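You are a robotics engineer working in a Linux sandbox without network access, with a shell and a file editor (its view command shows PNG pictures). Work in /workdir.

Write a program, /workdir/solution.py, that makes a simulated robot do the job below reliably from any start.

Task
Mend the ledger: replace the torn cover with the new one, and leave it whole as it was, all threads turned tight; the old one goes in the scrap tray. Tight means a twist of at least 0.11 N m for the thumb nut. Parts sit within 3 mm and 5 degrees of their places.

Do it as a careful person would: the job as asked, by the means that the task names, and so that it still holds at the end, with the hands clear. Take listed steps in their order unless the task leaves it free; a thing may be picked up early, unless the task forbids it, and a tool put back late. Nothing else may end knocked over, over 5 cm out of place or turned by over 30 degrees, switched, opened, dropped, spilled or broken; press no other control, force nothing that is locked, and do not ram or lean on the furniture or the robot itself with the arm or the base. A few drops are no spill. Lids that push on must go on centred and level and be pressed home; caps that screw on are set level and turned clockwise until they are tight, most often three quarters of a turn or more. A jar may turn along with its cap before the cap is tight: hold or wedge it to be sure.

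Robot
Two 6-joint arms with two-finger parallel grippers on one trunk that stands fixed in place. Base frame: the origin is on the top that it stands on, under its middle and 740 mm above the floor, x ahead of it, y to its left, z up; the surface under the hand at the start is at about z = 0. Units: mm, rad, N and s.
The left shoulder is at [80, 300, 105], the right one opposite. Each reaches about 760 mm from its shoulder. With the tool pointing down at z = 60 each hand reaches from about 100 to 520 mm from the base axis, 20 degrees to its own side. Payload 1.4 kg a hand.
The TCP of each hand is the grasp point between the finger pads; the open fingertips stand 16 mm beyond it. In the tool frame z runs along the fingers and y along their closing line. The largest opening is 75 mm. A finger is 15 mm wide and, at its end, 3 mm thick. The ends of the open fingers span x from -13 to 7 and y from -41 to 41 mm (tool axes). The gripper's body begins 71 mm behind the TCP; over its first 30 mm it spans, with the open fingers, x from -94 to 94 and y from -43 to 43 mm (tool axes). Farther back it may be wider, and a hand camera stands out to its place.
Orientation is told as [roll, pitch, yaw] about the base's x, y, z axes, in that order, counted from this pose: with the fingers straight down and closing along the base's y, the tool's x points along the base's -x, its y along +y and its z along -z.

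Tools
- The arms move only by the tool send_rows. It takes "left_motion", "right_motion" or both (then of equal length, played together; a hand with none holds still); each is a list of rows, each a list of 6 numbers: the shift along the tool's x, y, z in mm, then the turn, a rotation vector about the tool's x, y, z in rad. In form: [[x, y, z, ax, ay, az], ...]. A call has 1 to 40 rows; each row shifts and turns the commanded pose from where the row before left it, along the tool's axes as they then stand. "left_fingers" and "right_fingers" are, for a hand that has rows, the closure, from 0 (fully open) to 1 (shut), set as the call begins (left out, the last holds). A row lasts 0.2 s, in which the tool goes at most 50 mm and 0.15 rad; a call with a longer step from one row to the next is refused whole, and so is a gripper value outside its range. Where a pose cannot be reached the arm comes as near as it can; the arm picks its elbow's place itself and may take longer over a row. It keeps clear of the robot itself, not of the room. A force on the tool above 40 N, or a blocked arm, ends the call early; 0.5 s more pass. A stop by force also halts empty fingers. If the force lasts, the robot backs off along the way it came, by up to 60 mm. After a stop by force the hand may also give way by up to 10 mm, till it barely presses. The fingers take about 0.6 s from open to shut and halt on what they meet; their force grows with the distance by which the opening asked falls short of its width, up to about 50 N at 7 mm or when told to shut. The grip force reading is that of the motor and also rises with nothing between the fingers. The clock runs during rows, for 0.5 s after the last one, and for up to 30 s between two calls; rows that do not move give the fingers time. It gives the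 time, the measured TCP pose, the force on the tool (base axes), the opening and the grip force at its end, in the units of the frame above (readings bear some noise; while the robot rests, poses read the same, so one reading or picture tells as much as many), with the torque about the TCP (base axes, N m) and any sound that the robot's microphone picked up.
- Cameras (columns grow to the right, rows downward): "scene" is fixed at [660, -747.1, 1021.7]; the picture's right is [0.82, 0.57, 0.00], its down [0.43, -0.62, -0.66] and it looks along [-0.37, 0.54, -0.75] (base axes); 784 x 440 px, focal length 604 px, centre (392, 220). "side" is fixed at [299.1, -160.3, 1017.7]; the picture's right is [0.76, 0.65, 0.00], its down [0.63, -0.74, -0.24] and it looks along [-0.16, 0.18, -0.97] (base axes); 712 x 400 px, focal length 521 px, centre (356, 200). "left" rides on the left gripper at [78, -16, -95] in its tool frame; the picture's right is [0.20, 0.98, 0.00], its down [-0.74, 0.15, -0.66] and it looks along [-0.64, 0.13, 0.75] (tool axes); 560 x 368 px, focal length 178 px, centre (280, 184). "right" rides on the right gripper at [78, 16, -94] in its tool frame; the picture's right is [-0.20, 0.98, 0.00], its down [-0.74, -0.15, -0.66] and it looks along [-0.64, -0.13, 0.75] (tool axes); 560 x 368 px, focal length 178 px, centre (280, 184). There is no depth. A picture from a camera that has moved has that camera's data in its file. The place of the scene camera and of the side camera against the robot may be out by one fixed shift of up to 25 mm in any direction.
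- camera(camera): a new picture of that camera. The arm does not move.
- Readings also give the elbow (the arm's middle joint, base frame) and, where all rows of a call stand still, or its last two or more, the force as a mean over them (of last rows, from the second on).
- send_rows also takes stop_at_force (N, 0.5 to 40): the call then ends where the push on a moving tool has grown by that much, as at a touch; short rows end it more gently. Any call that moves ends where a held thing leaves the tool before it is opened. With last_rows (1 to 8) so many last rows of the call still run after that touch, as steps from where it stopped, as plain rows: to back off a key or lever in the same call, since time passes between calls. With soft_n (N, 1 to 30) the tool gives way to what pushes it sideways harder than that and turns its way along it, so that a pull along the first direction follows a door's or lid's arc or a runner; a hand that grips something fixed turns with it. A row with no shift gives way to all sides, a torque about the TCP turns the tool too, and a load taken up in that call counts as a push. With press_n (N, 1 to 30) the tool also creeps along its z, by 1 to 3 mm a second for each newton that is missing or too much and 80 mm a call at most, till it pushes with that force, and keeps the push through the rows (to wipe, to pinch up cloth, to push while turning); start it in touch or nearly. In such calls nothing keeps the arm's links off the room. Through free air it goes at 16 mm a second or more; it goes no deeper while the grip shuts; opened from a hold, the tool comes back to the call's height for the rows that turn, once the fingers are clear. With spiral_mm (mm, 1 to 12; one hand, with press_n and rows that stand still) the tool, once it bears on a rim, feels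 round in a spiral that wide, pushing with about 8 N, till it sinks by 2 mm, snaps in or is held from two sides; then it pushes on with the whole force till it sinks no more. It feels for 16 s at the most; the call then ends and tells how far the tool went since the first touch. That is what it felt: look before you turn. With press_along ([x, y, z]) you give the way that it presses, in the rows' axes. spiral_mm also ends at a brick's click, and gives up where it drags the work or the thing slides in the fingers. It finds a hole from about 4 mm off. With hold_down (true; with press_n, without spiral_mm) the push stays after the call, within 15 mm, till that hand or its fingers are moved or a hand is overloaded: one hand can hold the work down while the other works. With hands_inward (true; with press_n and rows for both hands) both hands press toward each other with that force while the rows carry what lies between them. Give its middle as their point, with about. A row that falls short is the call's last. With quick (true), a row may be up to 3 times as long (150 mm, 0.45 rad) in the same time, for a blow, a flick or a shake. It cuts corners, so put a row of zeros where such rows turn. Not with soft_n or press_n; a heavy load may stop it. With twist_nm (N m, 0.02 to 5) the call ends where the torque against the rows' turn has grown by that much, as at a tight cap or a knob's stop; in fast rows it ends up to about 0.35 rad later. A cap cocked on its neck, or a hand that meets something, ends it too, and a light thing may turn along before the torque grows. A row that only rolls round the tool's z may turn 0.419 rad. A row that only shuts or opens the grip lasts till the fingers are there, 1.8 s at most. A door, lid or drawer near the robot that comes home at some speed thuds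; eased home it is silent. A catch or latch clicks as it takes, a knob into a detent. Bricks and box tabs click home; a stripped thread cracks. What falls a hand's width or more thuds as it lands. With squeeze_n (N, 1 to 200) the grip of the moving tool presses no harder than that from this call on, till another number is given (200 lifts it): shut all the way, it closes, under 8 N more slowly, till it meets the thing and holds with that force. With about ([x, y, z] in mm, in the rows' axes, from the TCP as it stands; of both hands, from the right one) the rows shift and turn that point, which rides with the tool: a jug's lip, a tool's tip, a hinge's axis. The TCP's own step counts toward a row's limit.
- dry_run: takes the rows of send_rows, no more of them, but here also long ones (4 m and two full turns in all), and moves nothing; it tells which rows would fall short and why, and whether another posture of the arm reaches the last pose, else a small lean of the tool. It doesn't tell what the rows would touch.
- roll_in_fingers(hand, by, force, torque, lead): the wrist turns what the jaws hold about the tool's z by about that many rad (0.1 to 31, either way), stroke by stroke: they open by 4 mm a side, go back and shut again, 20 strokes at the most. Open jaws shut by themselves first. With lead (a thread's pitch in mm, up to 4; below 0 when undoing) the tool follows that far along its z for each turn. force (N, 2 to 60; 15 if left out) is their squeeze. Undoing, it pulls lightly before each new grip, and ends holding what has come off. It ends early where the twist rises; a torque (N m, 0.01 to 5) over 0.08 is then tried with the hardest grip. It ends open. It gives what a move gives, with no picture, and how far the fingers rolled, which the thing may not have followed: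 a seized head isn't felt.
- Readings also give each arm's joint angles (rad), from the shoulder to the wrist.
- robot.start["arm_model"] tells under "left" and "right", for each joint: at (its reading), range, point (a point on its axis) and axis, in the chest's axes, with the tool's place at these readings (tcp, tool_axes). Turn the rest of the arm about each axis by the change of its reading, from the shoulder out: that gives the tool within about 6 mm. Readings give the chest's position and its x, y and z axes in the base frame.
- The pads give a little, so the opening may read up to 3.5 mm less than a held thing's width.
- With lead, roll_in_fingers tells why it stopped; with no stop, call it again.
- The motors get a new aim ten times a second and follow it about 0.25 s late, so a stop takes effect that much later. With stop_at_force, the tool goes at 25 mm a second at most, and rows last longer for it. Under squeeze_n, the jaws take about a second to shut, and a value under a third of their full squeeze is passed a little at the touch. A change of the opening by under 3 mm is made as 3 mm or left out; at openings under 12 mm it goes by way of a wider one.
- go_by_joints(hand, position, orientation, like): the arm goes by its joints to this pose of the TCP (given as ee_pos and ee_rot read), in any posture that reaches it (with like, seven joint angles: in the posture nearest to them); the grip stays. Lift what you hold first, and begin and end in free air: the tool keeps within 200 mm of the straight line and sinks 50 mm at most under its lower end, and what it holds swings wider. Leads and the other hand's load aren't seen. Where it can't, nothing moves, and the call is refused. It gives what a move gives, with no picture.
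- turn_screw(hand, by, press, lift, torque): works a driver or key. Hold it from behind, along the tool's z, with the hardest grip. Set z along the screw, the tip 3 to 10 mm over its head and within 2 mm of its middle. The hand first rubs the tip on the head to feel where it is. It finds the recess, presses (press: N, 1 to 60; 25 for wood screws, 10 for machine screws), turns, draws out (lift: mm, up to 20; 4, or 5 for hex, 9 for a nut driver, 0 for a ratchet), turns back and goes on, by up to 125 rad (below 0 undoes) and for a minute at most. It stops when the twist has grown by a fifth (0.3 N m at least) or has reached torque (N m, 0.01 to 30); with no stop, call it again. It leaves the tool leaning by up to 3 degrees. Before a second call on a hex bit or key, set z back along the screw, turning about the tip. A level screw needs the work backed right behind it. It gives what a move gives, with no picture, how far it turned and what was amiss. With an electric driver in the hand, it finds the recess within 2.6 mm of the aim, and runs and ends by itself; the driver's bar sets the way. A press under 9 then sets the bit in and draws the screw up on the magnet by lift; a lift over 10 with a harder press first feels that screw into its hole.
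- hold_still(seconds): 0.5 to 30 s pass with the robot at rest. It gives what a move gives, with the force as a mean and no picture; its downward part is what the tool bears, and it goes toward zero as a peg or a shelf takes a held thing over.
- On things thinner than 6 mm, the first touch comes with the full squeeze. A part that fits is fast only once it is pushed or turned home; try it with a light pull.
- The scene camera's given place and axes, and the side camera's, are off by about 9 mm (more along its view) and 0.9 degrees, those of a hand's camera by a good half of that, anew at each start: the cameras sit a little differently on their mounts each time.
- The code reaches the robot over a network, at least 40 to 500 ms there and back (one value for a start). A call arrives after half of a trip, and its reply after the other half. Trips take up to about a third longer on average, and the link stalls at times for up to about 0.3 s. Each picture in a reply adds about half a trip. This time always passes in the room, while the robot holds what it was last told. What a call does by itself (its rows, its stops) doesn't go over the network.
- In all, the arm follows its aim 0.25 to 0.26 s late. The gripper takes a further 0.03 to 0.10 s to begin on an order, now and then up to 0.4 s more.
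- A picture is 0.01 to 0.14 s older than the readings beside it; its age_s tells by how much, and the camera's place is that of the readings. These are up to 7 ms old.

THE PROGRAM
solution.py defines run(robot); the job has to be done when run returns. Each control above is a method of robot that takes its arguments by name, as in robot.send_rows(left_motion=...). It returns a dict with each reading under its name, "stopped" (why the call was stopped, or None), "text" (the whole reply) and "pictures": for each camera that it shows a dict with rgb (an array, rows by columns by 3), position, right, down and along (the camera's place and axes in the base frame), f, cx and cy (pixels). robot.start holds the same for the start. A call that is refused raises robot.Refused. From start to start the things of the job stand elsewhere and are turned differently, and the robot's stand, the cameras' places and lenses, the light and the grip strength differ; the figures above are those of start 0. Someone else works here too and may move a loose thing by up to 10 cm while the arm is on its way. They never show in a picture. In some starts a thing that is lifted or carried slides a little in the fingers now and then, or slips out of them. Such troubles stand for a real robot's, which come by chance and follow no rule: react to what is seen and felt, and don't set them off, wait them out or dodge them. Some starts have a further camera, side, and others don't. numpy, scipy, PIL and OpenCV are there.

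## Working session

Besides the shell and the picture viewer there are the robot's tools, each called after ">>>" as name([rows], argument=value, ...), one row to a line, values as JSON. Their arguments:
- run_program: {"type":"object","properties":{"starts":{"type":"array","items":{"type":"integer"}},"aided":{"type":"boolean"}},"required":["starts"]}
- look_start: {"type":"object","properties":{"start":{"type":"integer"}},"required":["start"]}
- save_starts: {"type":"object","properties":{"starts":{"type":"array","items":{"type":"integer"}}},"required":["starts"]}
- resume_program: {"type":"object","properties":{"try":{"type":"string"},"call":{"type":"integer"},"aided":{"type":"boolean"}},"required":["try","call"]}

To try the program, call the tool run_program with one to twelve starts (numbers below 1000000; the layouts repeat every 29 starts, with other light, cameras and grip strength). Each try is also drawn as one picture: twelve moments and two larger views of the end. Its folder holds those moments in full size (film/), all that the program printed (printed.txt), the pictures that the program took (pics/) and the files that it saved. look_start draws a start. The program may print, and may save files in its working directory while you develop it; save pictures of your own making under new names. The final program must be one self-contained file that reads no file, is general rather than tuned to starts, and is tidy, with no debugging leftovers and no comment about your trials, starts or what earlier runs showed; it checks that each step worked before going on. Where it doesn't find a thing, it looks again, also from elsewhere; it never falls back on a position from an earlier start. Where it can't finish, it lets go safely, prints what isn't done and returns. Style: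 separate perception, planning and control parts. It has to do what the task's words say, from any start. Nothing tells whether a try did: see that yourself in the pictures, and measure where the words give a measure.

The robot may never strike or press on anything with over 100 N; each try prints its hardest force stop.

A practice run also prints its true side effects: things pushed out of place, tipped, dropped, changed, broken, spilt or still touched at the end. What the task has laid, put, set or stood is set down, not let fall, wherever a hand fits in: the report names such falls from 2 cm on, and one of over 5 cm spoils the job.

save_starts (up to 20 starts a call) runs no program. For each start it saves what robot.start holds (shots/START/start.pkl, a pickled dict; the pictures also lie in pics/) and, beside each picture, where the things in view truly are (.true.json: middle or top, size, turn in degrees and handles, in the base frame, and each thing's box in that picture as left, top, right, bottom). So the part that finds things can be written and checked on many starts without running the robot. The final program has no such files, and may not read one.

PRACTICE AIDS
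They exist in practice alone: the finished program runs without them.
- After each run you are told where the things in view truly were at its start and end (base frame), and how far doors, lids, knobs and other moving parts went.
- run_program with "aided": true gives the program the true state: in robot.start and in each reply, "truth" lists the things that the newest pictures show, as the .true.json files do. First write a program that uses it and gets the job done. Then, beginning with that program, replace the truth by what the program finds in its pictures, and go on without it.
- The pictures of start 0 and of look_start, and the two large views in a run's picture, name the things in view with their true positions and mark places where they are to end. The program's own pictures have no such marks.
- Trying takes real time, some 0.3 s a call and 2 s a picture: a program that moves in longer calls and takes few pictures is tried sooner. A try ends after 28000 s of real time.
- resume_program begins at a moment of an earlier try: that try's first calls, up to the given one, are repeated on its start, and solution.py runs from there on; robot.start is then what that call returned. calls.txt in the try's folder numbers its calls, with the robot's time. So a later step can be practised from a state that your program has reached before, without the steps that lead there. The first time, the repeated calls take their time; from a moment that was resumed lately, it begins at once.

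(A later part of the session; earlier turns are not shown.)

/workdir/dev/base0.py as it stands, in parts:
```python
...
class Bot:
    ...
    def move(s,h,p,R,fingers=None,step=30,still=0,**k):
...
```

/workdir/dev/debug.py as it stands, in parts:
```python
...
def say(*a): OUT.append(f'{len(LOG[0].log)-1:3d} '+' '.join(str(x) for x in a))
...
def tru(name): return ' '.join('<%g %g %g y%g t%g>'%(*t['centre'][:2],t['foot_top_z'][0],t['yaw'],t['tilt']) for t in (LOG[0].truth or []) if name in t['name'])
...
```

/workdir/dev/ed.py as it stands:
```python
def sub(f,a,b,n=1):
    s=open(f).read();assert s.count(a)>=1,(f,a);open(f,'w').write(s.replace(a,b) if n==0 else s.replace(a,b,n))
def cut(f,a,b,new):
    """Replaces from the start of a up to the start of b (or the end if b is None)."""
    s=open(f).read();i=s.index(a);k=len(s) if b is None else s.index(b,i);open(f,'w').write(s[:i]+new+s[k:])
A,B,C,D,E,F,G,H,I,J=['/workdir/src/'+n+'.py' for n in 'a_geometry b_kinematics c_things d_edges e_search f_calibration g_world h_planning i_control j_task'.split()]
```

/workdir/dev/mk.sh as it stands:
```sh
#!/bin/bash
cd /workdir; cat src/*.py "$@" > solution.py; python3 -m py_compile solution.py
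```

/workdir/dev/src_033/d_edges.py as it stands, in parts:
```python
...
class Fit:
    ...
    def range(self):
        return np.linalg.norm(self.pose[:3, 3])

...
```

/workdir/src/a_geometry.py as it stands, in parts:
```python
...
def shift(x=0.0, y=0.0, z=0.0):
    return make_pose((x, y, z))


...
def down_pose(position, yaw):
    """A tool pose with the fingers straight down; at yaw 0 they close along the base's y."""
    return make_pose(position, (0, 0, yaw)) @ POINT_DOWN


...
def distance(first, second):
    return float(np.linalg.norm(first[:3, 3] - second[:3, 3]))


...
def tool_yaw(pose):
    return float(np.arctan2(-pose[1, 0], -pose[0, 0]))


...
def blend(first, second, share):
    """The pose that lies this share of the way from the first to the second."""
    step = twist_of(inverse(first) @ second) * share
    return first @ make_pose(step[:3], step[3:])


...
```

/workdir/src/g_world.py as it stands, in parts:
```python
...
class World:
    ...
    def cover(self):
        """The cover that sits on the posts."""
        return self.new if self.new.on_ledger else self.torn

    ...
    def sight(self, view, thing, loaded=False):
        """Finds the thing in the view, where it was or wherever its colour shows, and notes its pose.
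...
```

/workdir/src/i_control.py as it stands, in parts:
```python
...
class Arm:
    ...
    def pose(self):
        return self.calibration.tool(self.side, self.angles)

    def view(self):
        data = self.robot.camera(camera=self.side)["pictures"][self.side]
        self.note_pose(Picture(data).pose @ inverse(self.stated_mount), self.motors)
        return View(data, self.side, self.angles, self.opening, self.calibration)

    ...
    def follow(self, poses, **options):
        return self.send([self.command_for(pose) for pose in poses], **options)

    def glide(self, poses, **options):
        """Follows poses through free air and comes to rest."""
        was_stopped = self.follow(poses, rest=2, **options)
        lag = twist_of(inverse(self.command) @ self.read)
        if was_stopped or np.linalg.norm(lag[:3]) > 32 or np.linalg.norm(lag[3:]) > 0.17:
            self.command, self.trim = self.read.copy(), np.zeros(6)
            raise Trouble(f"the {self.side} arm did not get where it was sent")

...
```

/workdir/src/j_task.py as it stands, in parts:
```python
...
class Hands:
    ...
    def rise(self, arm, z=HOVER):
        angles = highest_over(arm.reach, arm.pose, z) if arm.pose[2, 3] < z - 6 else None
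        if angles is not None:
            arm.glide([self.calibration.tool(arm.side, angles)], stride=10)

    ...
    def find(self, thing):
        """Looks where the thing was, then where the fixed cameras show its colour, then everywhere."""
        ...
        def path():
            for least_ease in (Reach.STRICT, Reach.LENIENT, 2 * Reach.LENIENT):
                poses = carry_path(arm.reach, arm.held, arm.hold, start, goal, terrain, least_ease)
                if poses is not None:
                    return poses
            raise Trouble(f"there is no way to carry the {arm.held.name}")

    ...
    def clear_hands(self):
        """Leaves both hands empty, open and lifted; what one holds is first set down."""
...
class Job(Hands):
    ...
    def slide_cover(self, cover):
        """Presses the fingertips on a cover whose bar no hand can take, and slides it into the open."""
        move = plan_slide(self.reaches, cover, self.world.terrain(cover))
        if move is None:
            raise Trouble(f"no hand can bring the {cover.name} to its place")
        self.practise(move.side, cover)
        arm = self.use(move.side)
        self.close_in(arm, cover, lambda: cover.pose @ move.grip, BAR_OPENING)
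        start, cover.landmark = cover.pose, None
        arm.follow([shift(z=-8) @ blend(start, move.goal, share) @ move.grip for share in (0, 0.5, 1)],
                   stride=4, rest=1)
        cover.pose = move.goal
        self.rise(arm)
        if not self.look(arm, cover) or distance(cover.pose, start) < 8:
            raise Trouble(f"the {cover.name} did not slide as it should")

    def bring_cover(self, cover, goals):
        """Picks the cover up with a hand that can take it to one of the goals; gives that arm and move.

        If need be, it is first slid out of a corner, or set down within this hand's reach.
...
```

```bash
cd /workdir && python - <<'E'
import sys
sys.path.insert(0,'dev')
from ed import *
sub(J,'''        start, cover.landmark = cover.pose, None
        arm.follow([shift(z=-8) @ blend(start, move.goal, share) @ move.grip for share in (0, 0.5, 1)],
                   stride=4, rest=1)
        cover.pose = move.goal
        self.rise(arm)
''','''        start, cover.landmark = cover.pose, None
        length = distance(start, move.goal)
        way = (move.goal - start)[:3, 3] / length
        for lead in np.arange(0, 1.6 * length + 25, 10):    # the soft joints leave the tool far behind
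            arm.follow([shift(*lead * way - (0, 0, 5)) @ start @ move.grip], stride=3, rest=2)
            self.world.sight(arm.view(), cover, loaded=True)
            if (cover.pose - start)[:3, 3] @ way > length - 4:
                break
        arm.glide([down_pose(arm.pose[:3, 3] + (0, 0, 25), tool_yaw(arm.pose))], stride=5)
        self.rise(arm)
''')
E
cat > dev/res.py <<'E'
RESUME=('037_start56',188)
def hook(job):
    w=job.world
    for k in range(3):
        job.find(w.new);say('before',tru('new cover'))
        try: job.slide_cover(w.new)
        except Trouble as t: job.clear_hands()
        say('after',tru('new cover'))
    raise Enough
HOOK[0]=hook
E
dev/mk.sh dev/debug.py dev/res.py; cat src/a_geometry.py
```

```text
import copy
import itertools
from collections import Counter
from dataclasses import dataclass
from functools import cached_property

import cv2
import numpy as np
from scipy import ndimage
from scipy.spatial.transform import Rotation


# =====================================================================================
# Geometry. Poses are 4 x 4 matrices, lengths are in mm, angles in rad.
# =====================================================================================

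POINT_DOWN = np.diag([-1.0, 1.0, -1.0, 1.0])


def rotation(vector):
    return cv2.Rodrigues(np.asarray(vector, float))[0]


def rotation_vector(matrix):
    return Rotation.from_matrix(matrix[:3, :3]).as_rotvec()


def make_pose(position=(0, 0, 0), turn=(0, 0, 0)):
    pose = np.eye(4)
    pose[:3, :3] = rotation(turn)
    pose[:3, 3] = position
    return pose


def shift(x=0.0, y=0.0, z=0.0):
    return make_pose((x, y, z))


def flat_pose(x, y, z, yaw):
    return make_pose((x, y, z), (0, 0, yaw))


def down_pose(position, yaw):
    """A tool pose with the fingers straight down; at yaw 0 they close along the base's y."""
    return make_pose(position, (0, 0, yaw)) @ POINT_DOWN


def inverse(pose):
    out = np.eye(4)
    out[:3, :3] = pose[:3, :3].T
    out[:3, 3] = -pose[:3, :3].T @ pose[:3, 3]
    return out


def apply(pose, points):
    return np.asarray(points, float) @ pose[:3, :3].T + pose[:3, 3]


def twist_of(pose):
    """The six numbers (shift, rotation vector) that make_pose turns into this pose."""
    return np.r_[pose[:3, 3], rotation_vector(pose)]


def flattened(pose, z):
    return flat_pose(pose[0, 3], pose[1, 3], z, yaw_of(pose))


def distance(first, second):
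    return float(np.linalg.norm(first[:3, 3] - second[:3, 3]))


def yaw_of(pose):
    return float(np.arctan2(pose[1, 0], pose[0, 0]))


def tool_yaw(pose):
    return float(np.arctan2(-pose[1, 0], -pose[0, 0]))


def wrap(angle):
    return (angle + np.pi) % (2 * np.pi) - np.pi


def heading(angle):
    return np.array([np.cos(angle), np.sin(angle), 0.0])


def blend(first, second, share):
    """The pose that lies this share of the way from the first to the second."""
    step = twist_of(inverse(first) @ second) * share
    return first @ make_pose(step[:3], step[3:])


def adjoint(pose):
    """Carries a small twist from the pose's own axes into those that the pose is given in."""
    out = np.zeros((6, 6))
    out[:3, :3] = out[3:, 3:] = pose[:3, :3]
    out[:3, 3:] = np.cross(pose[:3, 3], pose[:3, :3].T).T
    return out
```

>>> resume_program(try="037_start56", call=188, aided=true)

```text
start 56: the program ran to its end; ended at 698 s after 90 calls; force stops 0; side effects: none; picture: runs/040_start56/film.png
truly, at the start (base frame, mm): post-bound ledger middle [198.0, -104.0, 23.0], turned 118.0 degrees; new cover middle [253.0, -378.0, 6.0], turned 93.0 degrees; thumb nut middle [227.0, -10.0, 46.0], turned 118.0 degrees; thumb nut middle [103.0, -76.0, 46.0], turned 118.0 degrees; torn cover middle [198.0, -104.0, 33.0], turned 118.0 degrees; scrap top [305.0, 195.0, 4.0], turned 90.0 degrees; scrap tray middle [305.0, 195.0, 14.0], turned 90.0 degrees; pocket volume middle [305.0, -534.0, 62.0], turned 90.0 degrees; pocket volume middle [305.0, -588.0, 62.0], turned 90.0 degrees; sorting stand middle [305.0, -615.0, 19.0], turned 90.0 degrees; pocket volume middle [305.0, -642.0, 62.0], turned -90.0 degrees; pocket volume middle [305.0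, -696.0, 62.0], turned 90.0 degrees
truly, at the end (base frame, mm): post-bound ledger middle [198.0, -102.0, 23.0], turned 118.0 degrees; new cover middle [295.0, -326.0, 6.0], turned 93.0 degrees; thumb nut middle [326.0, 28.0, 7.0], turned 143.0 degrees; thumb nut middle [107.0, 11.0, 7.0], turned 130.0 degrees; torn cover middle [303.0, 191.0, 10.0], turned 90.0 degrees; scrap top [305.0, 195.0, 4.0], turned 90.0 degrees; pocket volume middle [305.0, -534.0, 62.0], turned 90.0 degrees; scrap tray middle [305.0, 195.0, 14.0], turned 90.0 degrees; pocket volume middle [305.0, -588.0, 62.0], turned 90.0 degrees; sorting stand middle [305.0, -615.0, 19.0], turned 90.0 degrees; pocket volume middle [305.0, -642.0, 62.0], turned -90.0 degrees; pocket volume middle [305.0, -696.0, 62.0], turned 90.0 degrees
Not done: the new cover is not on the ledger; the thumb nuts are not both tight on the new cover
calls 91 sim 698 real 69 troubles 0
```

```bash
cd /workdir && cut -c1-220 runs/040_start56/trace.txt | grep -vE "settled"
```

```text
  0 == find t=0 new cover
  2 sight r new cover True  (220.5 -333.7 0.0 y93.5 t0.0) 196/1.00 <236 -330 0 y95 t0>
  2 before <236 -330 0 y95 t0>
  2 == slide_cover t=573 new cover
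  2 == close_in t=573 right new cover
  3   send r {'opening': 46.0} (216.7 -321.1 82.3 y-10.1 t0.7) lag [-1.1 -2.3 -0.4 | -0.2 -0.1 -0.3] F [ 0.82 -0.38  0.07] M [ 0.01  0.03 -0.01] w 46.0 
  5 sight r new cover True  (218.9 -334.1 0.0 y93.5 t0.0) 175/1.00 <236 -330 0 y95 t0>
  7 sight r new cover True  (218.0 -334.0 0.0 y93.5 t0.0) 139/1.00 <236 -330 0 y95 t0>
 13   send r {'stop_at_force': 4} (217.3 -319.2 18.7 y-10.3 t0.1) lag [-4.0 0.5 -1.7 | -0.2 -0.4 -0.1] F [0.8 0.8 0.9] M [0.   0.03 0.01] w 46.0 
 15 sight r new cover True  (217.9 -334.3 0.0 y93.4 t0.0) 133/1.00 <236 -330 0 y95 t0>
 17 sight r new cover True  (218.9 -334.1 0.0 y93.5 t0.0) 132/1.00 <236 -330 0 y95 t0>
 19 sight r new cover True  (219.9 -333.3 0.0 y93.5 t0.0) 131/0.99 <236 -330 0 y95 t0>
 21 sight r new cover True  (228.3 -333.2 0.0 y93.3 t0.0) 127/0.99 <245 -329 0 y95 t0>
 23 sight r new cover True  (235.0 -333.5 0.0 y93.1 t0.0) 126/0.98 <251 -329 0 y94 t0>
 25 sight r new cover True  (240.5 -333.5 0.0 y93.0 t0.0) 123/0.98 <257 -328 0 y94 t0>
 27 sight r new cover True  (245.4 -333.6 0.0 y92.8 t0.0) 126/0.99 <262 -328 0 y94 t0>
 30 sight r new cover True  (244.7 -332.8 0.0 y93.0 t0.0) 187/1.00 <262 -328 0 y94 t0>
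 30 after <262 -328 0 y94 t0>
 30 == find t=612 new cover
 32 sight r new cover True  (244.7 -332.7 0.0 y93.0 t0.0) 191/1.00 <262 -328 0 y94 t0>
 32 before <262 -328 0 y94 t0>
 32 == slide_cover t=615 new cover
 32 == close_in t=615 right new cover
 33   send r {'opening': 46.0} (243.1 -319.2 83.3 y-8.9 t0.7) lag [-2.9 -0.8 -0.9 | -0.2 -0.1 -0.0] F [ 0.91 -0.81  0.74] M [ 0.01 -0.02 -0.02] w 46.0 
 35 sight r new cover True  (243.9 -333.5 0.0 y92.9 t0.0) 170/1.00 <262 -328 0 y94 t0>
 37 sight r new cover True  (243.5 -333.8 0.0 y92.8 t0.0) 138/1.00 <262 -328 0 y94 t0>
 42   send r {'stop_at_force': 4} (242.4 -318.4 19.4 y-9.3 t0.2) lag [-2.1 0.3 -1.0 | -0.2 -0.4 -0.3] F [-0.4 -0.2  0.5] M [-0.01 -0.01  0.03] w 46.0 
 44 sight r new cover True  (243.3 -333.7 0.0 y92.9 t0.0) 128/1.00 <262 -328 0 y94 t0>
 46 sight r new cover True  (244.1 -333.2 0.0 y92.8 t0.0) 128/1.00 <262 -328 0 y94 t0>
 48 sight r new cover True  (247.8 -333.2 0.0 y92.7 t0.0) 124/0.99 <265 -328 0 y94 t0>
 50 sight r new cover True  (250.3 -333.2 0.0 y92.5 t0.0) 124/1.00 <268 -328 0 y94 t0>
 52 sight r new cover True  (252.4 -333.5 0.0 y92.5 t0.0) 136/1.00 <270 -328 0 y94 t0>
 54 sight r new cover True  (253.7 -333.6 0.0 y92.4 t0.0) 145/1.00 <272 -328 0 y94 t0>
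 56 sight r new cover True  (255.3 -333.4 0.0 y92.3 t0.0) 147/1.00 <273 -328 0 y94 t0>
 59 sight r new cover True  (254.6 -333.2 0.0 y92.4 t0.0) 175/1.00 <273 -328 0 y94 t0>
 59 after <273 -328 0 y94 t0>
 59 == find t=652 new cover
 61 sight r new cover True  (255.1 -332.9 0.0 y92.4 t0.0) 191/1.00 <273 -328 0 y94 t0>
 61 before <273 -328 0 y94 t0>
 61 == slide_cover t=655 new cover
 61 == close_in t=655 right new cover
 62   send r {'opening': 46.0} (254.5 -317.9 81.9 y-8.4 t0.7) lag [-3.4 1.1 0.6 | -0.0 -0.2 -0.2] F [ 1.39 -0.45  0.68] M [-0.01 -0.02 -0.04] w 46.0 
 64 sight r new cover True  (254.1 -333.3 0.0 y92.3 t0.0) 165/1.00 <273 -328 0 y94 t0>
 66 sight r new cover True  (254.0 -333.7 0.0 y92.3 t0.0) 140/1.00 <273 -328 0 y94 t0>
 73 sight r new cover True  (253.8 -333.8 0.0 y92.2 t0.0) 129/1.00 <273 -328 0 y94 t0>
 75 sight r new cover True  (254.7 -333.7 0.0 y92.2 t0.0) 128/1.00 <273 -328 0 y94 t0>
 77 sight r new cover True  (257.1 -333.6 0.0 y92.3 t0.0) 129/0.99 <275 -328 0 y94 t0>
 79 sight r new cover True  (262.7 -333.6 0.0 y92.1 t0.0) 123/0.98 <281 -327 0 y94 t0>
 81 sight r new cover True  (268.1 -333.6 0.0 y91.9 t0.0) 121/0.99 <286 -327 0 y93 t0>
 83 sight r new cover True  (272.7 -333.0 0.0 y91.8 t0.0) 122/1.00 <291 -327 0 y93 t0>
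 85 sight r new cover True  (277.2 -333.2 0.0 y91.7 t0.0) 127/1.00 <295 -326 0 y93 t0>
 88 sight r new cover True  (276.2 -332.8 0.0 y91.8 t0.0) 178/1.00 <295 -326 0 y93 t0>
 88 after <295 -326 0 y93 t0>
 88 == finish t=693
 88 == clear_hands t=693
 89   send r {'opening': 46.0} (295.7 -317.8 80.7 y-9.2 t1.8) lag [0.3 -0.3 1.2 | -0.2 0.1 -0.3] F [ 0.04  0.44 -0.72] M [-0.01  0.02  0.01] w 46.0 
```

```bash
cd /workdir && python - <<'E'
import sys
sys.path.insert(0,'dev')
from ed import *
sub(J,'''            arm.follow([shift(*lead * way - (0, 0, 5)) @ start @ move.grip], stride=3, rest=2)
''','''            depth = min(5 + lead / 15, 9)
            arm.follow([shift(*lead * way - (0, 0, depth)) @ start @ move.grip], stride=3, rest=2)
''')
E
cat dev/plan_moved.py dev/lib.py; cat src/e_search.py; ls runs | tail -40
```

```text
"""Plans the new cover's moves after random shifts."""
from plan_all import *
def setup(s):
    w,R,front=world_for(s);rs=list(R.values())
    for post in(0,1):
        k=plan_sweep(rs,w.cover,post,w.terrain());w.note_nut(post,None);hold=shift(z=NUT_GRIP)@POINT_DOWN
        start=down_pose((*w.post_place(post)[:2],51+NUT_GRIP),k.high)@hold
        w.nuts[post].pose=nut_rest(R[k.side],w.nuts[post],hold,start,T:=w.terrain(),w.new.pose[:2,3],lambda f:next(nut_grips(R[k.side],f,T,.12),None) is not None)
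    dress_cover(w.torn);w.torn.pose=w.tray.pose@shift(z=4);w.torn.level=4
    return w,rs,front
def moves(w,s,front,n):
    rng=np.random.default_rng(s);T=w.terrain(w.new);out=[];st=json.load(open(f'/workdir/shots/{s}/pics/000_scene.true.json'))['things']
    stand=[t for t in st if t['name']=='sorting stand'][0];sb=apply(true_pose(stand),box_corners((-stand['size'][0]/2,-stand['size'][1]/2,0),(stand['size'][0]/2,stand['size'][1]/2,50)))
    for _ in range(400):
        p=shift(*heading(rng.uniform(0,6.28))*rng.uniform(50,100))@w.new.pose@flat_pose(0,0,0,rng.normal(0,.03));u=apply(p,w.new.underside())
        if u[:,0].max()<front+10 and min(side_gaps(b,u).min() for b in w.solids(w.new)+[sb])>16 and min(side_gaps(b,u).min() for b in w.robot_solids)>-6: out.append(p)
        if len(out)==n: break
    return out
def why(w,rs):
    c=w.new;T=w.terrain(c);o=''
    for r in rs:
        for g in BAR_GRIPS:
            t=c.pose@g;e=r.ease(t,shift(z=30)@t)
            if e>-.3: a=r.calibration.angles(r.side,t);o+=' %s: ease %.2f (joint %.2f) room %.0f tight %.0f get %d;'%(r.side,e,r.chain.margin(a),T.headroom(apply(t,hand_points(45))),T.tight().headroom(apply(t,hand_points(45))),can_get_to(r,t,T))
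    return o
def job(s):
    w,rs,front=setup(s);out=f'{s:2d} {P(w.new.pose)}';lain=w.lain.copy()
    for p in moves(w,s,front,10):
        w.lain=lain.copy();w.new.pose=p;o='';t=time.time()
        for n in range(5):
            m=plan_cover_move(rs,w.new,[flattened(w.ledger.pose,27)],w.terrain(w.new))
            if m is None: m=plan_slide(rs,w.new,w.terrain(w.new));o+='~'
            if m is None: o+='\n      FAIL'+P(w.new.pose)+why(w,rs)+'\n     ';break
            w.new.pose=m.goal;o+=m.side[0].upper()
            if m.is_last: break
        out+=' '+o+('' if m is None or m.is_last else 'FAIL')
    return out
if __name__=='__main__':
    from multiprocessing import Pool
    with Pool(2) as Q:
        for l in Q.imap(job,[int(a) for a in sys.argv[1:]] or range(29)): print(l,flush=True)
import sys,pickle,glob,json,time
sys.path.insert(0,'/workdir/dev')
for f in sorted(glob.glob('/workdir/src/*.py')): exec(compile(open(f).read(),f,'exec'))
from mont import mont
np.set_printoptions(suppress=True,precision=2,linewidth=200)
def rp(reply,side):
    pose=np.eye(4);pose[:3,:3]=Rotation.from_euler('xyz',reply[side+'_ee_rot']).as_matrix();pose[:3,3]=reply[side+'_ee_pos'];return pose@POINT_DOWN
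def misses(o,pic,X):
    e=o.seen_from(pic,X);n,pl,s=edge_candidates(pic,e,X,3);m=pl-(pic.project(apply(X,e.points))*n).sum(1)[:,None]
    b=np.minimum(s,.3)*np.exp(-.5*(m/.7)**2);b/=b.sum(1,keepdims=True)+.03
    return e,n,(b*m).sum(1)/(b.sum(1)+1e-9),b.sum(1)
def draw(o,pic,X,S=2,gamma=.8,crop=None):
    im=cv2.resize((255*(np.clip(pic.rgb,0,255)/255)**gamma).astype(np.uint8)[:,:,::-1].copy(),None,fx=S,fy=S,interpolation=cv2.INTER_CUBIC)
    if len(o.seen_from(pic,X).points):
        e,n,m,w=misses(o,pic,X)
        for p,w in zip(pic.project(apply(X,e.points)),w): cv2.circle(im,tuple(int(v) for v in((p+.5)*S-.5)*8),10,(0,255,0) if w>.4 else (0,0,255),-1,cv2.LINE_AA,3)
    cs,_=cv2.findContours(cv2.resize(pic.hidden,None,fx=S,fy=S,interpolation=0),1,1);cv2.drawContours(im,cs,-1,(255,0,255),1)
    if crop: im=im[int(crop[1]*S):int(crop[3]*S),int(crop[0]*S):int(crop[2]*S)]
    return im
def true_pose(t): return flat_pose(t['centre'][0],t['centre'][1],t['foot_top_z'][0],np.radians(t['yaw']))
def load(run): return pickle.load(open(glob.glob(f'/workdir/runs/{run}*/log.pkl')[0],'rb'))
def angles_of(chain,r,h): return chain.solve(read_pose(r,h),np.array(r[h+'_joint angles'])[Chain.JOINTS])
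def start_cal(st):
    ch={h:Chain(st,h) for h in('left','right')};cal=Calibration(st,ch)
    for h in ch:
        f=fit_outline(fingers_outline(h),Picture(st['pictures'][h]),inverse(cal.mount(h)),[4.5,2.7,4.5]+[.005]*3);cal.add(h,None,f)
    return ch,cal
def hand_pic(cal,d,last,h):
    p=Picture(d);q=angles_of(cal.chains[h],last,h);p.pose=cal.tool(h,q)@cal.mount(h)
    for b in hand_bodies(last[h+'_gripper_width']): p.hide(apply(inverse(cal.mount(h)),b))
    return p,q
BACKLASH=np.radians([.12,.03,0.001,0.001,.045,.05])
def walk(L):
    """Yields (index, hand, picture data, last reading, angles less slack, reply) for hand pictures."""
    ch={h:Chain(L[0][2],h) for h in('left','right')};sl={h:np.zeros(6) for h in ch};q={}
    for i,(name,k,r) in enumerate(L):
        if 'left_ee_pos' in r:
            last=r
            for h in ch:
                n=angles_of(ch[h],r,h);sl[h]=np.clip(sl[h]+n-q.get(h,n),-BACKLASH,BACKLASH);q[h]=n
        if name=='camera' and k['camera'] in ch: h=k['camera'];yield i,h,r['pictures'][h],last,q[h]-sl[h],r
def hand_pic(cal,d,last,h,q):
    p=Picture(d);p.pose=cal.tool(h,q)@cal.mount(h)
    for b in hand_bodies(last[h+'_gripper_width']): p.hide(apply(inverse(cal.mount(h)),b))
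    return p
def job_at(run,call=None):
    """A Job-like object restored from a snapshot."""
    import types
    d=glob.glob(f'/workdir/runs/{run}')[0];S=pickle.load(open(d+'/snap.pkl','rb'));s=S[call] if call is not None else S[max(S)]
    st=pickle.load(open(d+'/log.pkl','rb'))[0][2]
    j=Job(types.SimpleNamespace(start=st));w=j.world;vars(j.calibration).update(s['cal']);w.green=s['table'];w.lain|=s['lain'];w.nut_heights=s['heights'];vars(j).update(s['job'])
    for h,a in j.arms.items(): vars(a).update(s['arms'][h])
    for t,v in zip([w.torn,w.new,w.ledger,w.tray]+w.nuts,s['things']): vars(t).update(v)
    for c in(w.torn,w.new): dress_cover(c,w.nut_heights if c.on_ledger else None)
    for n in w.nuts: dress_nut(n,n.is_on_side)
    return j
def P(T): return 'None' if T is None else '(%.1f %.1f %.1f y%.1f)'%(*T[:3,3],np.degrees(yaw_of(T) if T[2,2]>0 else tool_yaw(T)))
def tilt_of(pose): return float(np.arccos(min(1.0,abs(pose[2,2]))))


# =====================================================================================
# Perception, second part: colours on a plan of the table
# =====================================================================================

class Plan:
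    """A grid over all of the table that the arms can work on; rows go with x, columns with y."""

    LOW, HIGH = np.array([-40.0, -660.0]), np.array([640.0, 660.0])

    def __init__(self, cell):
        self.cell = cell
        axes = [np.arange(low, high, cell) for low, high in zip(self.LOW, self.HIGH)]
        self.places = np.stack(np.meshgrid(*axes, indexing="ij"), -1)
        self.shape = self.places.shape[:2]

    def cells(self, points):
        cells = np.round((np.asarray(points)[..., :2] - self.LOW) / self.cell).astype(int)
        return tuple(np.moveaxis(np.clip(cells, 0, np.array(self.shape) - 1), -1, 0))

    def footprint(self, corners):
        mask = np.zeros(self.shape, np.uint8)
        cells = ((corners[:, :2] - self.LOW) / self.cell)[:, ::-1]
        cv2.fillConvexPoly(mask, cv2.convexHull(np.round(cells * 16).astype(np.int32)), 1, shift=4)
        return mask > 0

    def tinted(self, picture, z, tints):
        """For each tint, the cells that show it if what the picture shows lies at height z."""
        points = np.concatenate([self.places, np.full((*self.shape, 1), z)], -1)
        seen = apply(inverse(picture.pose), points)
        steep = np.linalg.norm(seen, axis=-1) < 3.2 * (picture.pose[2, 3] - z)
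        pixels = picture.project(seen).astype(np.float32)
        chroma = cv2.remap(picture.chroma, pixels[..., 0], pixels[..., 1], cv2.INTER_LINEAR)
        shown = picture.shows(seen) & steep
        return [(shown & has_tint(chroma, tint)).astype(np.float32) for tint in tints]


def has_tint(chroma, tint):
    wanted, leeway = TINTS[tint]
    if tint in ("grey", "white"):
        return np.linalg.norm(chroma - wanted, axis=-1) < leeway
    ratio = (chroma[..., 0] + 1j * chroma[..., 1]) / complex(*wanted)
    return (np.abs(np.angle(ratio)) < leeway) & (np.abs(ratio) > 0.6)


def rough_places(picture, thing, level, count=2):
    """Poses at which a patch of the thing's colour and size stands out from the table."""
    is_round = thing.half[0] == thing.half[1]
    plan = Plan(2.5 if is_round else 6.0)
    own, table = plan.tinted(picture, level + thing.face, (thing.tint, "green"))
    reach = int(np.linalg.norm(thing.half) / plan.cell) + 6
    offsets = np.moveaxis(np.mgrid[-reach:reach + 1, -reach:reach + 1], 0, -1) * plan.cell
    yaws = np.radians([0] if is_round else range(0, 180, 9))
    scores = []
    for yaw in yaws:
        beyond = (np.abs(offsets @ rotation((0, 0, yaw))[:2, :2]) - thing.half).max(-1) / plan.cell
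        inside, around = beyond <= 0, (beyond > 1) & (beyond <= 4)
        inside, around = (inside / inside.sum(), around / around.sum())
        scores.append(cv2.filter2D(own, -1, inside - around, borderType=cv2.BORDER_CONSTANT)
                      + cv2.filter2D(table, -1, around / 3 - inside, borderType=cv2.BORDER_CONSTANT))
    best, best_yaw = np.max(scores, axis=0), yaws[np.argmax(scores, axis=0)]
    poses = []
    for _ in range(count):
        cell = np.unravel_index(best.argmax(), best.shape)
        if best[cell] < (0.55 if is_round else 0.25):
            break
        poses.append(flat_pose(*plan.places[cell], level, best_yaw[cell]))
        best[np.linalg.norm(plan.places - plan.places[cell], axis=-1) < 1.2 * thing.half[0] + 8] = 0
    return poses


class Terrain:
    """Heights on the table. What is neither bare table nor a known thing counts as tall."""

    TALL = 118.0

    def __init__(self, plan, green, lain, solids):
        """green: the cells seen as bare table; lain: those that a known thing covers or has covered."""
        self.plan, self.solids, self.top = plan, solids, np.zeros(plan.shape, bool)
        table = green | ndimage.binary_dilation(lain)
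        if green.any():
            patches, _ = ndimage.label(table)
            self.top = plan.footprint(plan.places[patches == np.bincount(patches[table]).argmax()])
        tall = ndimage.binary_opening(self.top & ~table, iterations=3)
        self.heights = np.zeros(plan.shape)
        for corners in solids:
            cells = plan.footprint(corners)
            self.heights[cells] = np.maximum(self.heights[cells], corners[:, 2].max())
        self.padded = ndimage.grey_dilation(self.heights, size=(5, 5))
        self.padded[ndimage.binary_dilation(tall, iterations=4) & ~lain] = self.TALL
        self.heights[ndimage.binary_dilation(tall, iterations=2) & ~lain] = self.TALL
        self.room = ndimage.distance_transform_edt(self.top & (self.heights == 0)) * plan.cell

    def tight(self):
        """The same terrain without the safety margins round its solids."""
        terrain = copy.copy(self)
        terrain.padded = self.heights
        return terrain

    def cleared(self, faces, least_height):
        """The same terrain with nothing of this height on these faces, each given by points on it."""
        terrain = copy.copy(self)
        within = ndimage.binary_dilation(sum(map(self.plan.footprint, faces)))
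        terrain.padded = np.where(within & (self.padded > least_height), 0, self.padded)
        return terrain

    def is_open(self, point):
        """Whether a thing of the job could lie at this point."""
        cell = self.plan.cells(point)
        return bool(self.top[cell] and self.heights[cell] < self.TALL)

    def headroom(self, points):
        """How far the lowest of these points is over what stands under or close beside it."""
        return float((points[..., 2] - self.padded[self.plan.cells(points)]).min())

    def clearance(self, points):
        """How far these points are from the side of any known solid that reaches up to them."""
        return min(side_gaps(box, points[points[:, 2] < box[:, 2].max()]).min(initial=np.inf)
                   for box in self.solids)

    def elbow_room(self, points):
        """How far these points are from anything that is not bare table."""
        return float(self.room[self.plan.cells(points)].min())
033_start29
033_start30
033_start31
033_start32
033_start33
033_start34
033_start35
033_start36
033_start37
033_start38
033_start39
034_start32
035_start35
036_start40
036_start41
036_start42
036_start43
036_start44
036_start45
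036_start46
036_start47
036_start48
036_start49
036_start50
036_start51
037_start52
037_start53
037_start54
037_start55
037_start56
037_start57
037_start58
037_start59
037_start60
037_start61
037_start62
037_start63
038_start56
039_start56
040_start56
```

```bash
cd /workdir && grep -nE "STEP|!!" runs/037_start59/trace.txt | cut -c1-200; cat src/c_things.py
```

```text
1:  0 STEP survey at call 0
28: 22 STEP take_nut_off at call 22
81: 90 STEP take_nut_off at call 90
125:143 !! trouble the thumb nut slipped from the left hand
128:145 STEP recover_nut at call 145
134:148 !! trouble no hand can take the thumb nut
137:149 STEP recover_nut at call 149
166:188 STEP scrap_torn_cover at call 188
191:218 STEP fit_new_cover at call 218
216:255 STEP put_nut_on at call 255
238:288 !! trouble the nut does not take on its thread
251:300 STEP put_nut_on at call 300
303:389 STEP put_nut_on at call 389
316:404 !! trouble the thumb nut slipped from the left hand
319:406 STEP recover_nut at call 406
341:431 STEP put_nut_on at call 431
383:498 STEP check_work at call 498
392:506 STEP None at call 506


# =====================================================================================
# What the things look like. Each has its origin under its middle. A cover and the ledger
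# have x toward the spine.
# =====================================================================================

BOOK_HALF = np.array([82.5, 112.5])     # the ledger's and the covers'
BOARD_HEIGHT = 3.0
BAR_EDGE, BAR_HEIGHT = 56.0, 12.0       # the stiff bar along a cover's spine
BAR_MIDDLE = (BAR_EDGE + BOOK_HALF[0]) / 2
POSTS = np.array([[69.3, 70.0, 0.0], [69.3, -70.0, 0.0]])
PAGES_HEIGHT, POST_HEIGHT = 27.0, 46.0
HOLE_RADIUS = 3.6
NUT_RADIUS, NUT_HEIGHT = 12.0, 13.0
NUT_SEAT = PAGES_HEIGHT + BAR_HEIGHT    # the height of a tight nut's underside
NUT_FREE = POST_HEIGHT - 1              # that of a nut at the top of its thread
THREAD_LEAD = 1 / (2 * np.pi)           # mm a rad
TRAY_HALF, TRAY_HEIGHT, TRAY_FLOOR = np.array([102.5, 132.5]), 28.0, 4.0
FINGER_REACH = 16.0                     # from the TCP to the fingertips
FULL_OPENING = 75.0
PLATE_HALF, PLATE_HEIGHT = np.array([36.0, 100.0]), 4.0     # the plate that an arm stands on

GREEN, BLUE, SLATE = np.array([[85, 110, 80], [60, 85, 140], [70, 75, 105]], float)
BROWN, UMBER = np.array([[125, 85, 58], [105, 72, 60]], float)
BRASS, PAPER = np.array([[215, 170, 80], [215, 205, 180]], float)
GOLDEN = np.array([1, 0.1, -1])         # how brass differs from all that may be behind it

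# Each tint's chroma, and how far a pixel may differ: in hue, or, for the greys, in chroma.
TINTS = {"green": ((-0.13, -0.22), 0.5), "blue": ((-0.25, 0.43), 0.35), "brown": ((0.34, -0.36), 0.3),
         "brass": ((0.24, -0.68), 0.22), "grey": ((0.04, -0.05), 0.09), "white": ((0.03, -0.07), 0.12)}


@dataclass(eq=False)
class Thing:
    """A thing of the job: how it is told in a picture, its solid parts, and where it is."""
    name: str
    outline: "Outline"
    tint: str                   # the colour of its face
    half: np.ndarray            # half the size of its face
    face: float                 # the height of its face
    solids: list                # boxes, each as its lowest and highest corner
    least_edges: int            # a sighting has to match so many
    level: float = 0.0          # the height of what it lies on
    pose: np.ndarray = None     # None while it is not found, is covered or is in a hand
    refuge: np.ndarray = None   # where a cover can be put back if it does not get to its goal
    landmark: int = None
    on_ledger: bool = False     # a cover that sits on the posts
    astray: bool = False        # it has fallen, and may lie at any height and slant
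    is_upright: bool = True     # a nut with its hole downward
    is_on_side: bool = False    # a nut that lies with its hole toward its x

    def boxes(self, pose):
        """The corners of each of its solids when it has this pose."""
        return [apply(pose, box_corners(*solid)) for solid in self.solids]

    def underside(self):
        counts = np.ceil(self.half / 8).astype(int) + 1
        return np.array([(x, y, 0) for x in np.linspace(-1, 1, counts[0]) * self.half[0]
                         for y in np.linspace(-1, 1, counts[1]) * self.half[1]])


def make_cover(torn):
    name, tint = ("torn cover", "brown") if torn else ("new cover", "blue")
    cover = Thing(name, None, tint, BOOK_HALF, BOARD_HEIGHT, [], 40)
    dress_cover(cover)
    return cover


def dress_cover(cover, nut_heights=None):
    """Gives the cover the looks that it has by itself, or on the posts with nuts at these heights."""
    x, y = BOOK_HALF
    cover.on_ledger = nut_heights is not None
    cover.outline = cover_outline(cover.tint == "brown", cover.on_ledger)
    cover.solids = [((-x, -y, 0), (x, y, BOARD_HEIGHT)), ((BAR_EDGE, -y, 0), (x, y, BAR_HEIGHT))]
    for index, post in enumerate(POSTS):
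        if not cover.on_ledger:
            cover.outline.ring(post + (0, 0, BAR_HEIGHT), HOLE_RADIUS, -SLATE, count=10)
        elif nut_heights[index] is None:
            cover.solids.append((post - (4, 4, 0), post + (4, 4, POST_HEIGHT - PAGES_HEIGHT)))
        else:
            r, top = NUT_RADIUS, nut_heights[index] + NUT_HEIGHT - PAGES_HEIGHT
            cover.solids.append((post - (r, r, 0), post + (r, r, top)))
            draw_nut(cover.outline, post + (0, 0, top - NUT_HEIGHT), 16)
            cover.outline.blocks.append((post - (r - 1, r - 1, 0), post + (r - 1, r - 1, top - 1)))


def make_ledger():
    x, y = BOOK_HALF
    posts = [(post - (4, 4, 0), post + (4, 4, POST_HEIGHT)) for post in POSTS]
    return Thing("ledger", ledger_outline(), "white", BOOK_HALF - 3, PAGES_HEIGHT,
                 [((-x, -y, 0), (x, y, PAGES_HEIGHT))] + posts, 20)


def make_nut():
    nut = Thing("thumb nut", None, "brass", np.full(2, NUT_RADIUS - 2), 0.0, [], 0)
    dress_nut(nut, is_on_side=False)
    return nut


def dress_nut(nut, is_on_side):
    """Gives the nut the looks that it has on one of its faces, or on its side."""
    r = NUT_RADIUS
    nut.is_on_side, nut.is_upright = is_on_side, nut.is_upright and not is_on_side
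    nut.outline = nut_band_outline() if is_on_side else nut_outline()
    nut.face, nut.least_edges = (1.5 * r, 18) if is_on_side else (NUT_HEIGHT, 10)
    nut.solids = [((-r, -r, 0), (r, r, 2 * r if is_on_side else NUT_HEIGHT))]


def make_tray():
    (x, y), wall, z = TRAY_HALF, 4.0, TRAY_HEIGHT
    solids = [((-x, -y, 0), (x, y, TRAY_FLOOR)), ((-x, -y, 0), (wall - x, y, z)),
              ((x - wall, -y, 0), (x, y, z)), ((-x, -y, 0), (x, wall - y, z)),
              ((-x, y - wall, 0), (x, y, z))]
    return Thing("scrap tray", tray_outline(), "grey", TRAY_HALF, z / 2, solids, 24)


def robot_solids(feet):
    """The corners of the robot's parts that stand on the table, up to where a carried thing may meet them."""
    column = box_corners((-42, -42, 0), (42, 42, 75))
    plate = box_corners((*-PLATE_HALF, 0), (*PLATE_HALF, PLATE_HEIGHT))
    return [column] + [foot + solid for foot in feet for solid in (plate, column)]


def box_corners(low, high):
    return np.array(list(itertools.product(*zip(low, high))), float)


def side_gaps(corners, points):
    """How far each point is beside the box that has these corners; below 0 if it is over or under it."""
    sides = (corners[[4, 2]] - corners[0])[:, :2]
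    lengths = np.linalg.norm(sides, axis=1)
    return (np.abs((points - corners.mean(0))[..., :2] @ sides.T) / lengths - lengths / 2).max(-1)


def cover_outline(torn, on_ledger):
    """A cover's gilt border, its label, its rim and its bar, and the pages under a torn corner."""
    face, bar = (BROWN, UMBER) if torn else (BLUE, SLATE)
    (x, y), z, top = BOOK_HALF, BOARD_HEIGHT, BAR_HEIGHT
    outline = Outline()
    fore, back, side, shaded = -74.0, 47.5, 103.2, 0.75 * GREEN
    border = dict(contrast=BRASS - face, ridge=True)
    outline.line((fore, -18 if torn else 3 - side, z), (fore, side - 3, z), (1, 0, 0), **border)
    outline.line((back, 3 - side, z), (back, side - 3, z), (-1, 0, 0), **border)
    outline.line((fore + 3, side, z), (back - 3, side, z), (0, -1, 0), **border)
    outline.line((-6 if torn else fore + 3, -side, z), (back - 3, -side, z), (0, 1, 0), **border)
    for way, label_end in ((1, -55.25), (-1, 28.75)):
        outline.line((-53, 9.4 * way, z), (27, 9.4 * way, z), (0, -way, 0), PAPER - face)
        outline.line((label_end, -7, z), (label_end, 7, z), (way, 0, 0), PAPER - face, step=4)
        far_side = dict(inward=(0, -way, 0), facing=(0, -way, 0))
        corner = -8.0 if torn and way < 0 else 2 - x
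        outline.line((corner, y * way, z), (BAR_EDGE - 2, y * way, z), contrast=face - shaded, **far_side)
        outline.line((BAR_EDGE + 3, y * way, top), (x - 3, y * way, top), contrast=bar - shaded,
                     **far_side)
    outline.line((-x, -16 if torn else 2 - y, z), (-x, y - 2, z), (1, 0, 0), face - shaded, facing=(1, 0, 0))
    if torn and on_ledger:
        outline.line((-x, 2 - y, z), (-x, -24, z), (1, 0, 0), PAPER - GREEN, facing=(1, 0, 0))
        outline.line((2 - x, -y, z), (-16, -y, z), (0, 1, 0), PAPER - GREEN, facing=(0, 1, 0))
    outline.line((x, 2 - y, top), (x, y - 2, top), (-1, 0, 0), bar - shaded, facing=(-1, 0, 0))
    outline.line((BAR_EDGE, 2 - y, top), (BAR_EDGE, y - 2, top), (1, 0, 0), bar, facing=(-1, 0, 0))
    outline.blocks.append(((BAR_EDGE, -y, 0), (x, y, top)))
    return outline


def ledger_outline():
    """The ledger without its front cover: the top page and the posts."""
    fore, back, side, z = -79.9, 81.3, 108.8, PAGES_HEIGHT
    outline = Outline()
    for way, x in ((1, fore), (-1, back)):
        outline.line((x, 2 - side, z), (x, side - 2, z), (way, 0, 0), PAPER - GREEN)
        outline.line((fore + 2, side * way, z), (back - 2, side * way, z), (0, -way, 0), PAPER - GREEN)
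    radius, contrast = 2.65, GOLDEN - (0, 0.3, 0)
    for post in POSTS:
        outline.flanks(post + (0, 0, z + 2), post + (0, 0, z + 17), radius, contrast, count=5)
        outline.ring(post + (0, 0, POST_HEIGHT - 1), radius, contrast, half=-1)
    return outline


def nut_outline():
    outline = Outline()
    draw_nut(outline, np.zeros(3), 24)
    return outline


def held_nut_outline():
    """With the rim of its underside as well, a close look tells how a nut leans."""
    outline = nut_outline()
    outline.ring(np.array([0, 0, 0.4]), NUT_RADIUS + 0.1, GOLDEN, 24, half=1)
    return outline


def nut_band_outline():
    """The bright, knurled band of a nut that lies on its side."""
    outline, centre = Outline(), np.array([0, 0, NUT_RADIUS])
    half = np.array([NUT_HEIGHT / 2 - 0.2, 0, 0])
    for angle, way in itertools.product(np.arange(20) * np.pi / 10, (1, -1)):
        outward = np.roll(heading(angle), 1)
        outline.add(centre + (NUT_RADIUS + 0.2) * outward + way * half, np.cross((2.4, 0, 0), outward),
                    -way * half, BRASS - GREEN, facing=outward)
    outline.flanks(centre - 0.8 * half, centre + 0.8 * half, NUT_RADIUS + 0.2, BRASS - GREEN, count=3)
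    return outline


def draw_nut(outline, foot, count):
    """The rim of a nut's top: brighter than its own side, and more golden than anything behind it."""
    for half, contrast in ((1, BRASS - GREEN), (-1, GOLDEN)):
        outline.ring(foot + (0, 0, NUT_HEIGHT - 0.7), NUT_RADIUS + 0.1, contrast, count, half)


def tray_outline():
    """The outer edge of the tray's rim, where it stands out from the table by being less green."""
    (x, y), z = TRAY_HALF - 0.3, TRAY_HEIGHT - 0.5
    outline = Outline()
    for way in (1, -1):
        for start, end, inward in (((x * way, 12 - y, z), (x * way, y - 12, z), (-way, 0, 0)),
                                   ((12 - x, y * way, z), (x - 12, y * way, z), (0, -way, 0))):
            outline.line(start, end, inward, (1, -1.85, 1), facing=np.add(inward, (0, 0, -0.1)))
    return outline


def fingers_outline(side):
    """The open fingers as the hand's own camera sees them, in the tool's axes."""
    z = np.array([11.55, 3.55, -4.45, -12.45, -24.45, -38.45])
    front = np.array([5.9, 6.1, 6.4, 6.9, 8.0, 8.7])
    nearer = ([-12.1, -19.15, -23.45, -27.6, -33.9, -41.5], [41.15, 42.45, 43.7, 44.75, 48.6, 53.85])
    farther = ([-10.7, -17.75, -23.55, -29.15, -37.7, -47.8], [40.95, 42.2, 43.3, 44.2, 47.75, 52.75])
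    dark = dict(contrast=(-1, -1, -1), facing=(1, 0, -1))
    outline = Outline()
    for way, (rear, outer) in zip((-1, 1) if side == "left" else (1, -1), (nearer, farther)):
        inner_edge = np.c_[rear, np.full(6, 38.5 * way), z]
        outer_edge = np.c_[front, np.multiply(outer, way), z]
        for edge, inward in ((inner_edge, (1, way, 0)), (outer_edge, (-1, -way, 0))):
            for start, end in zip(edge, edge[1:]):
                outline.line(start, end, inward, step=np.linalg.norm(end - start) / 3, **dark)
        outline.add((6.85, 39.3 * way, 13.55), (0, 1.5, 0), (0, 0, -1), **dark)
    return outline


def hand_bodies(opening):
    """Convex bodies that cover the fingers and the gripper, in the tool's axes."""
    sections = (((8, 16), (-13, 16), 3.5), ((8, -12), (-31, -12), 7.5), ((11, -40), (-50, -40), 18),
                ((15, -68), (-66, -68), 33))
    bodies = [box_corners((-94, -47, -120), (24, 47, -62))]
    for way, pair in itertools.product((1, -1), zip(sections, sections[1:])):
        bodies.append(np.array([(x, way * (opening / 2 + y), z) for front, rear, thick in pair
                                for (x, z), y in ((front, 0), (front, thick), (rear, 0))]))
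    return bodies


def hand_points(opening):
    """The points of the fingers and of the gripper's body that may meet something below."""
    body = list(itertools.product(np.linspace(-94, 94, 9), (-43, 0, 43), [-68]))
    return np.vstack(hand_bodies(opening)[1:] + [body])
```

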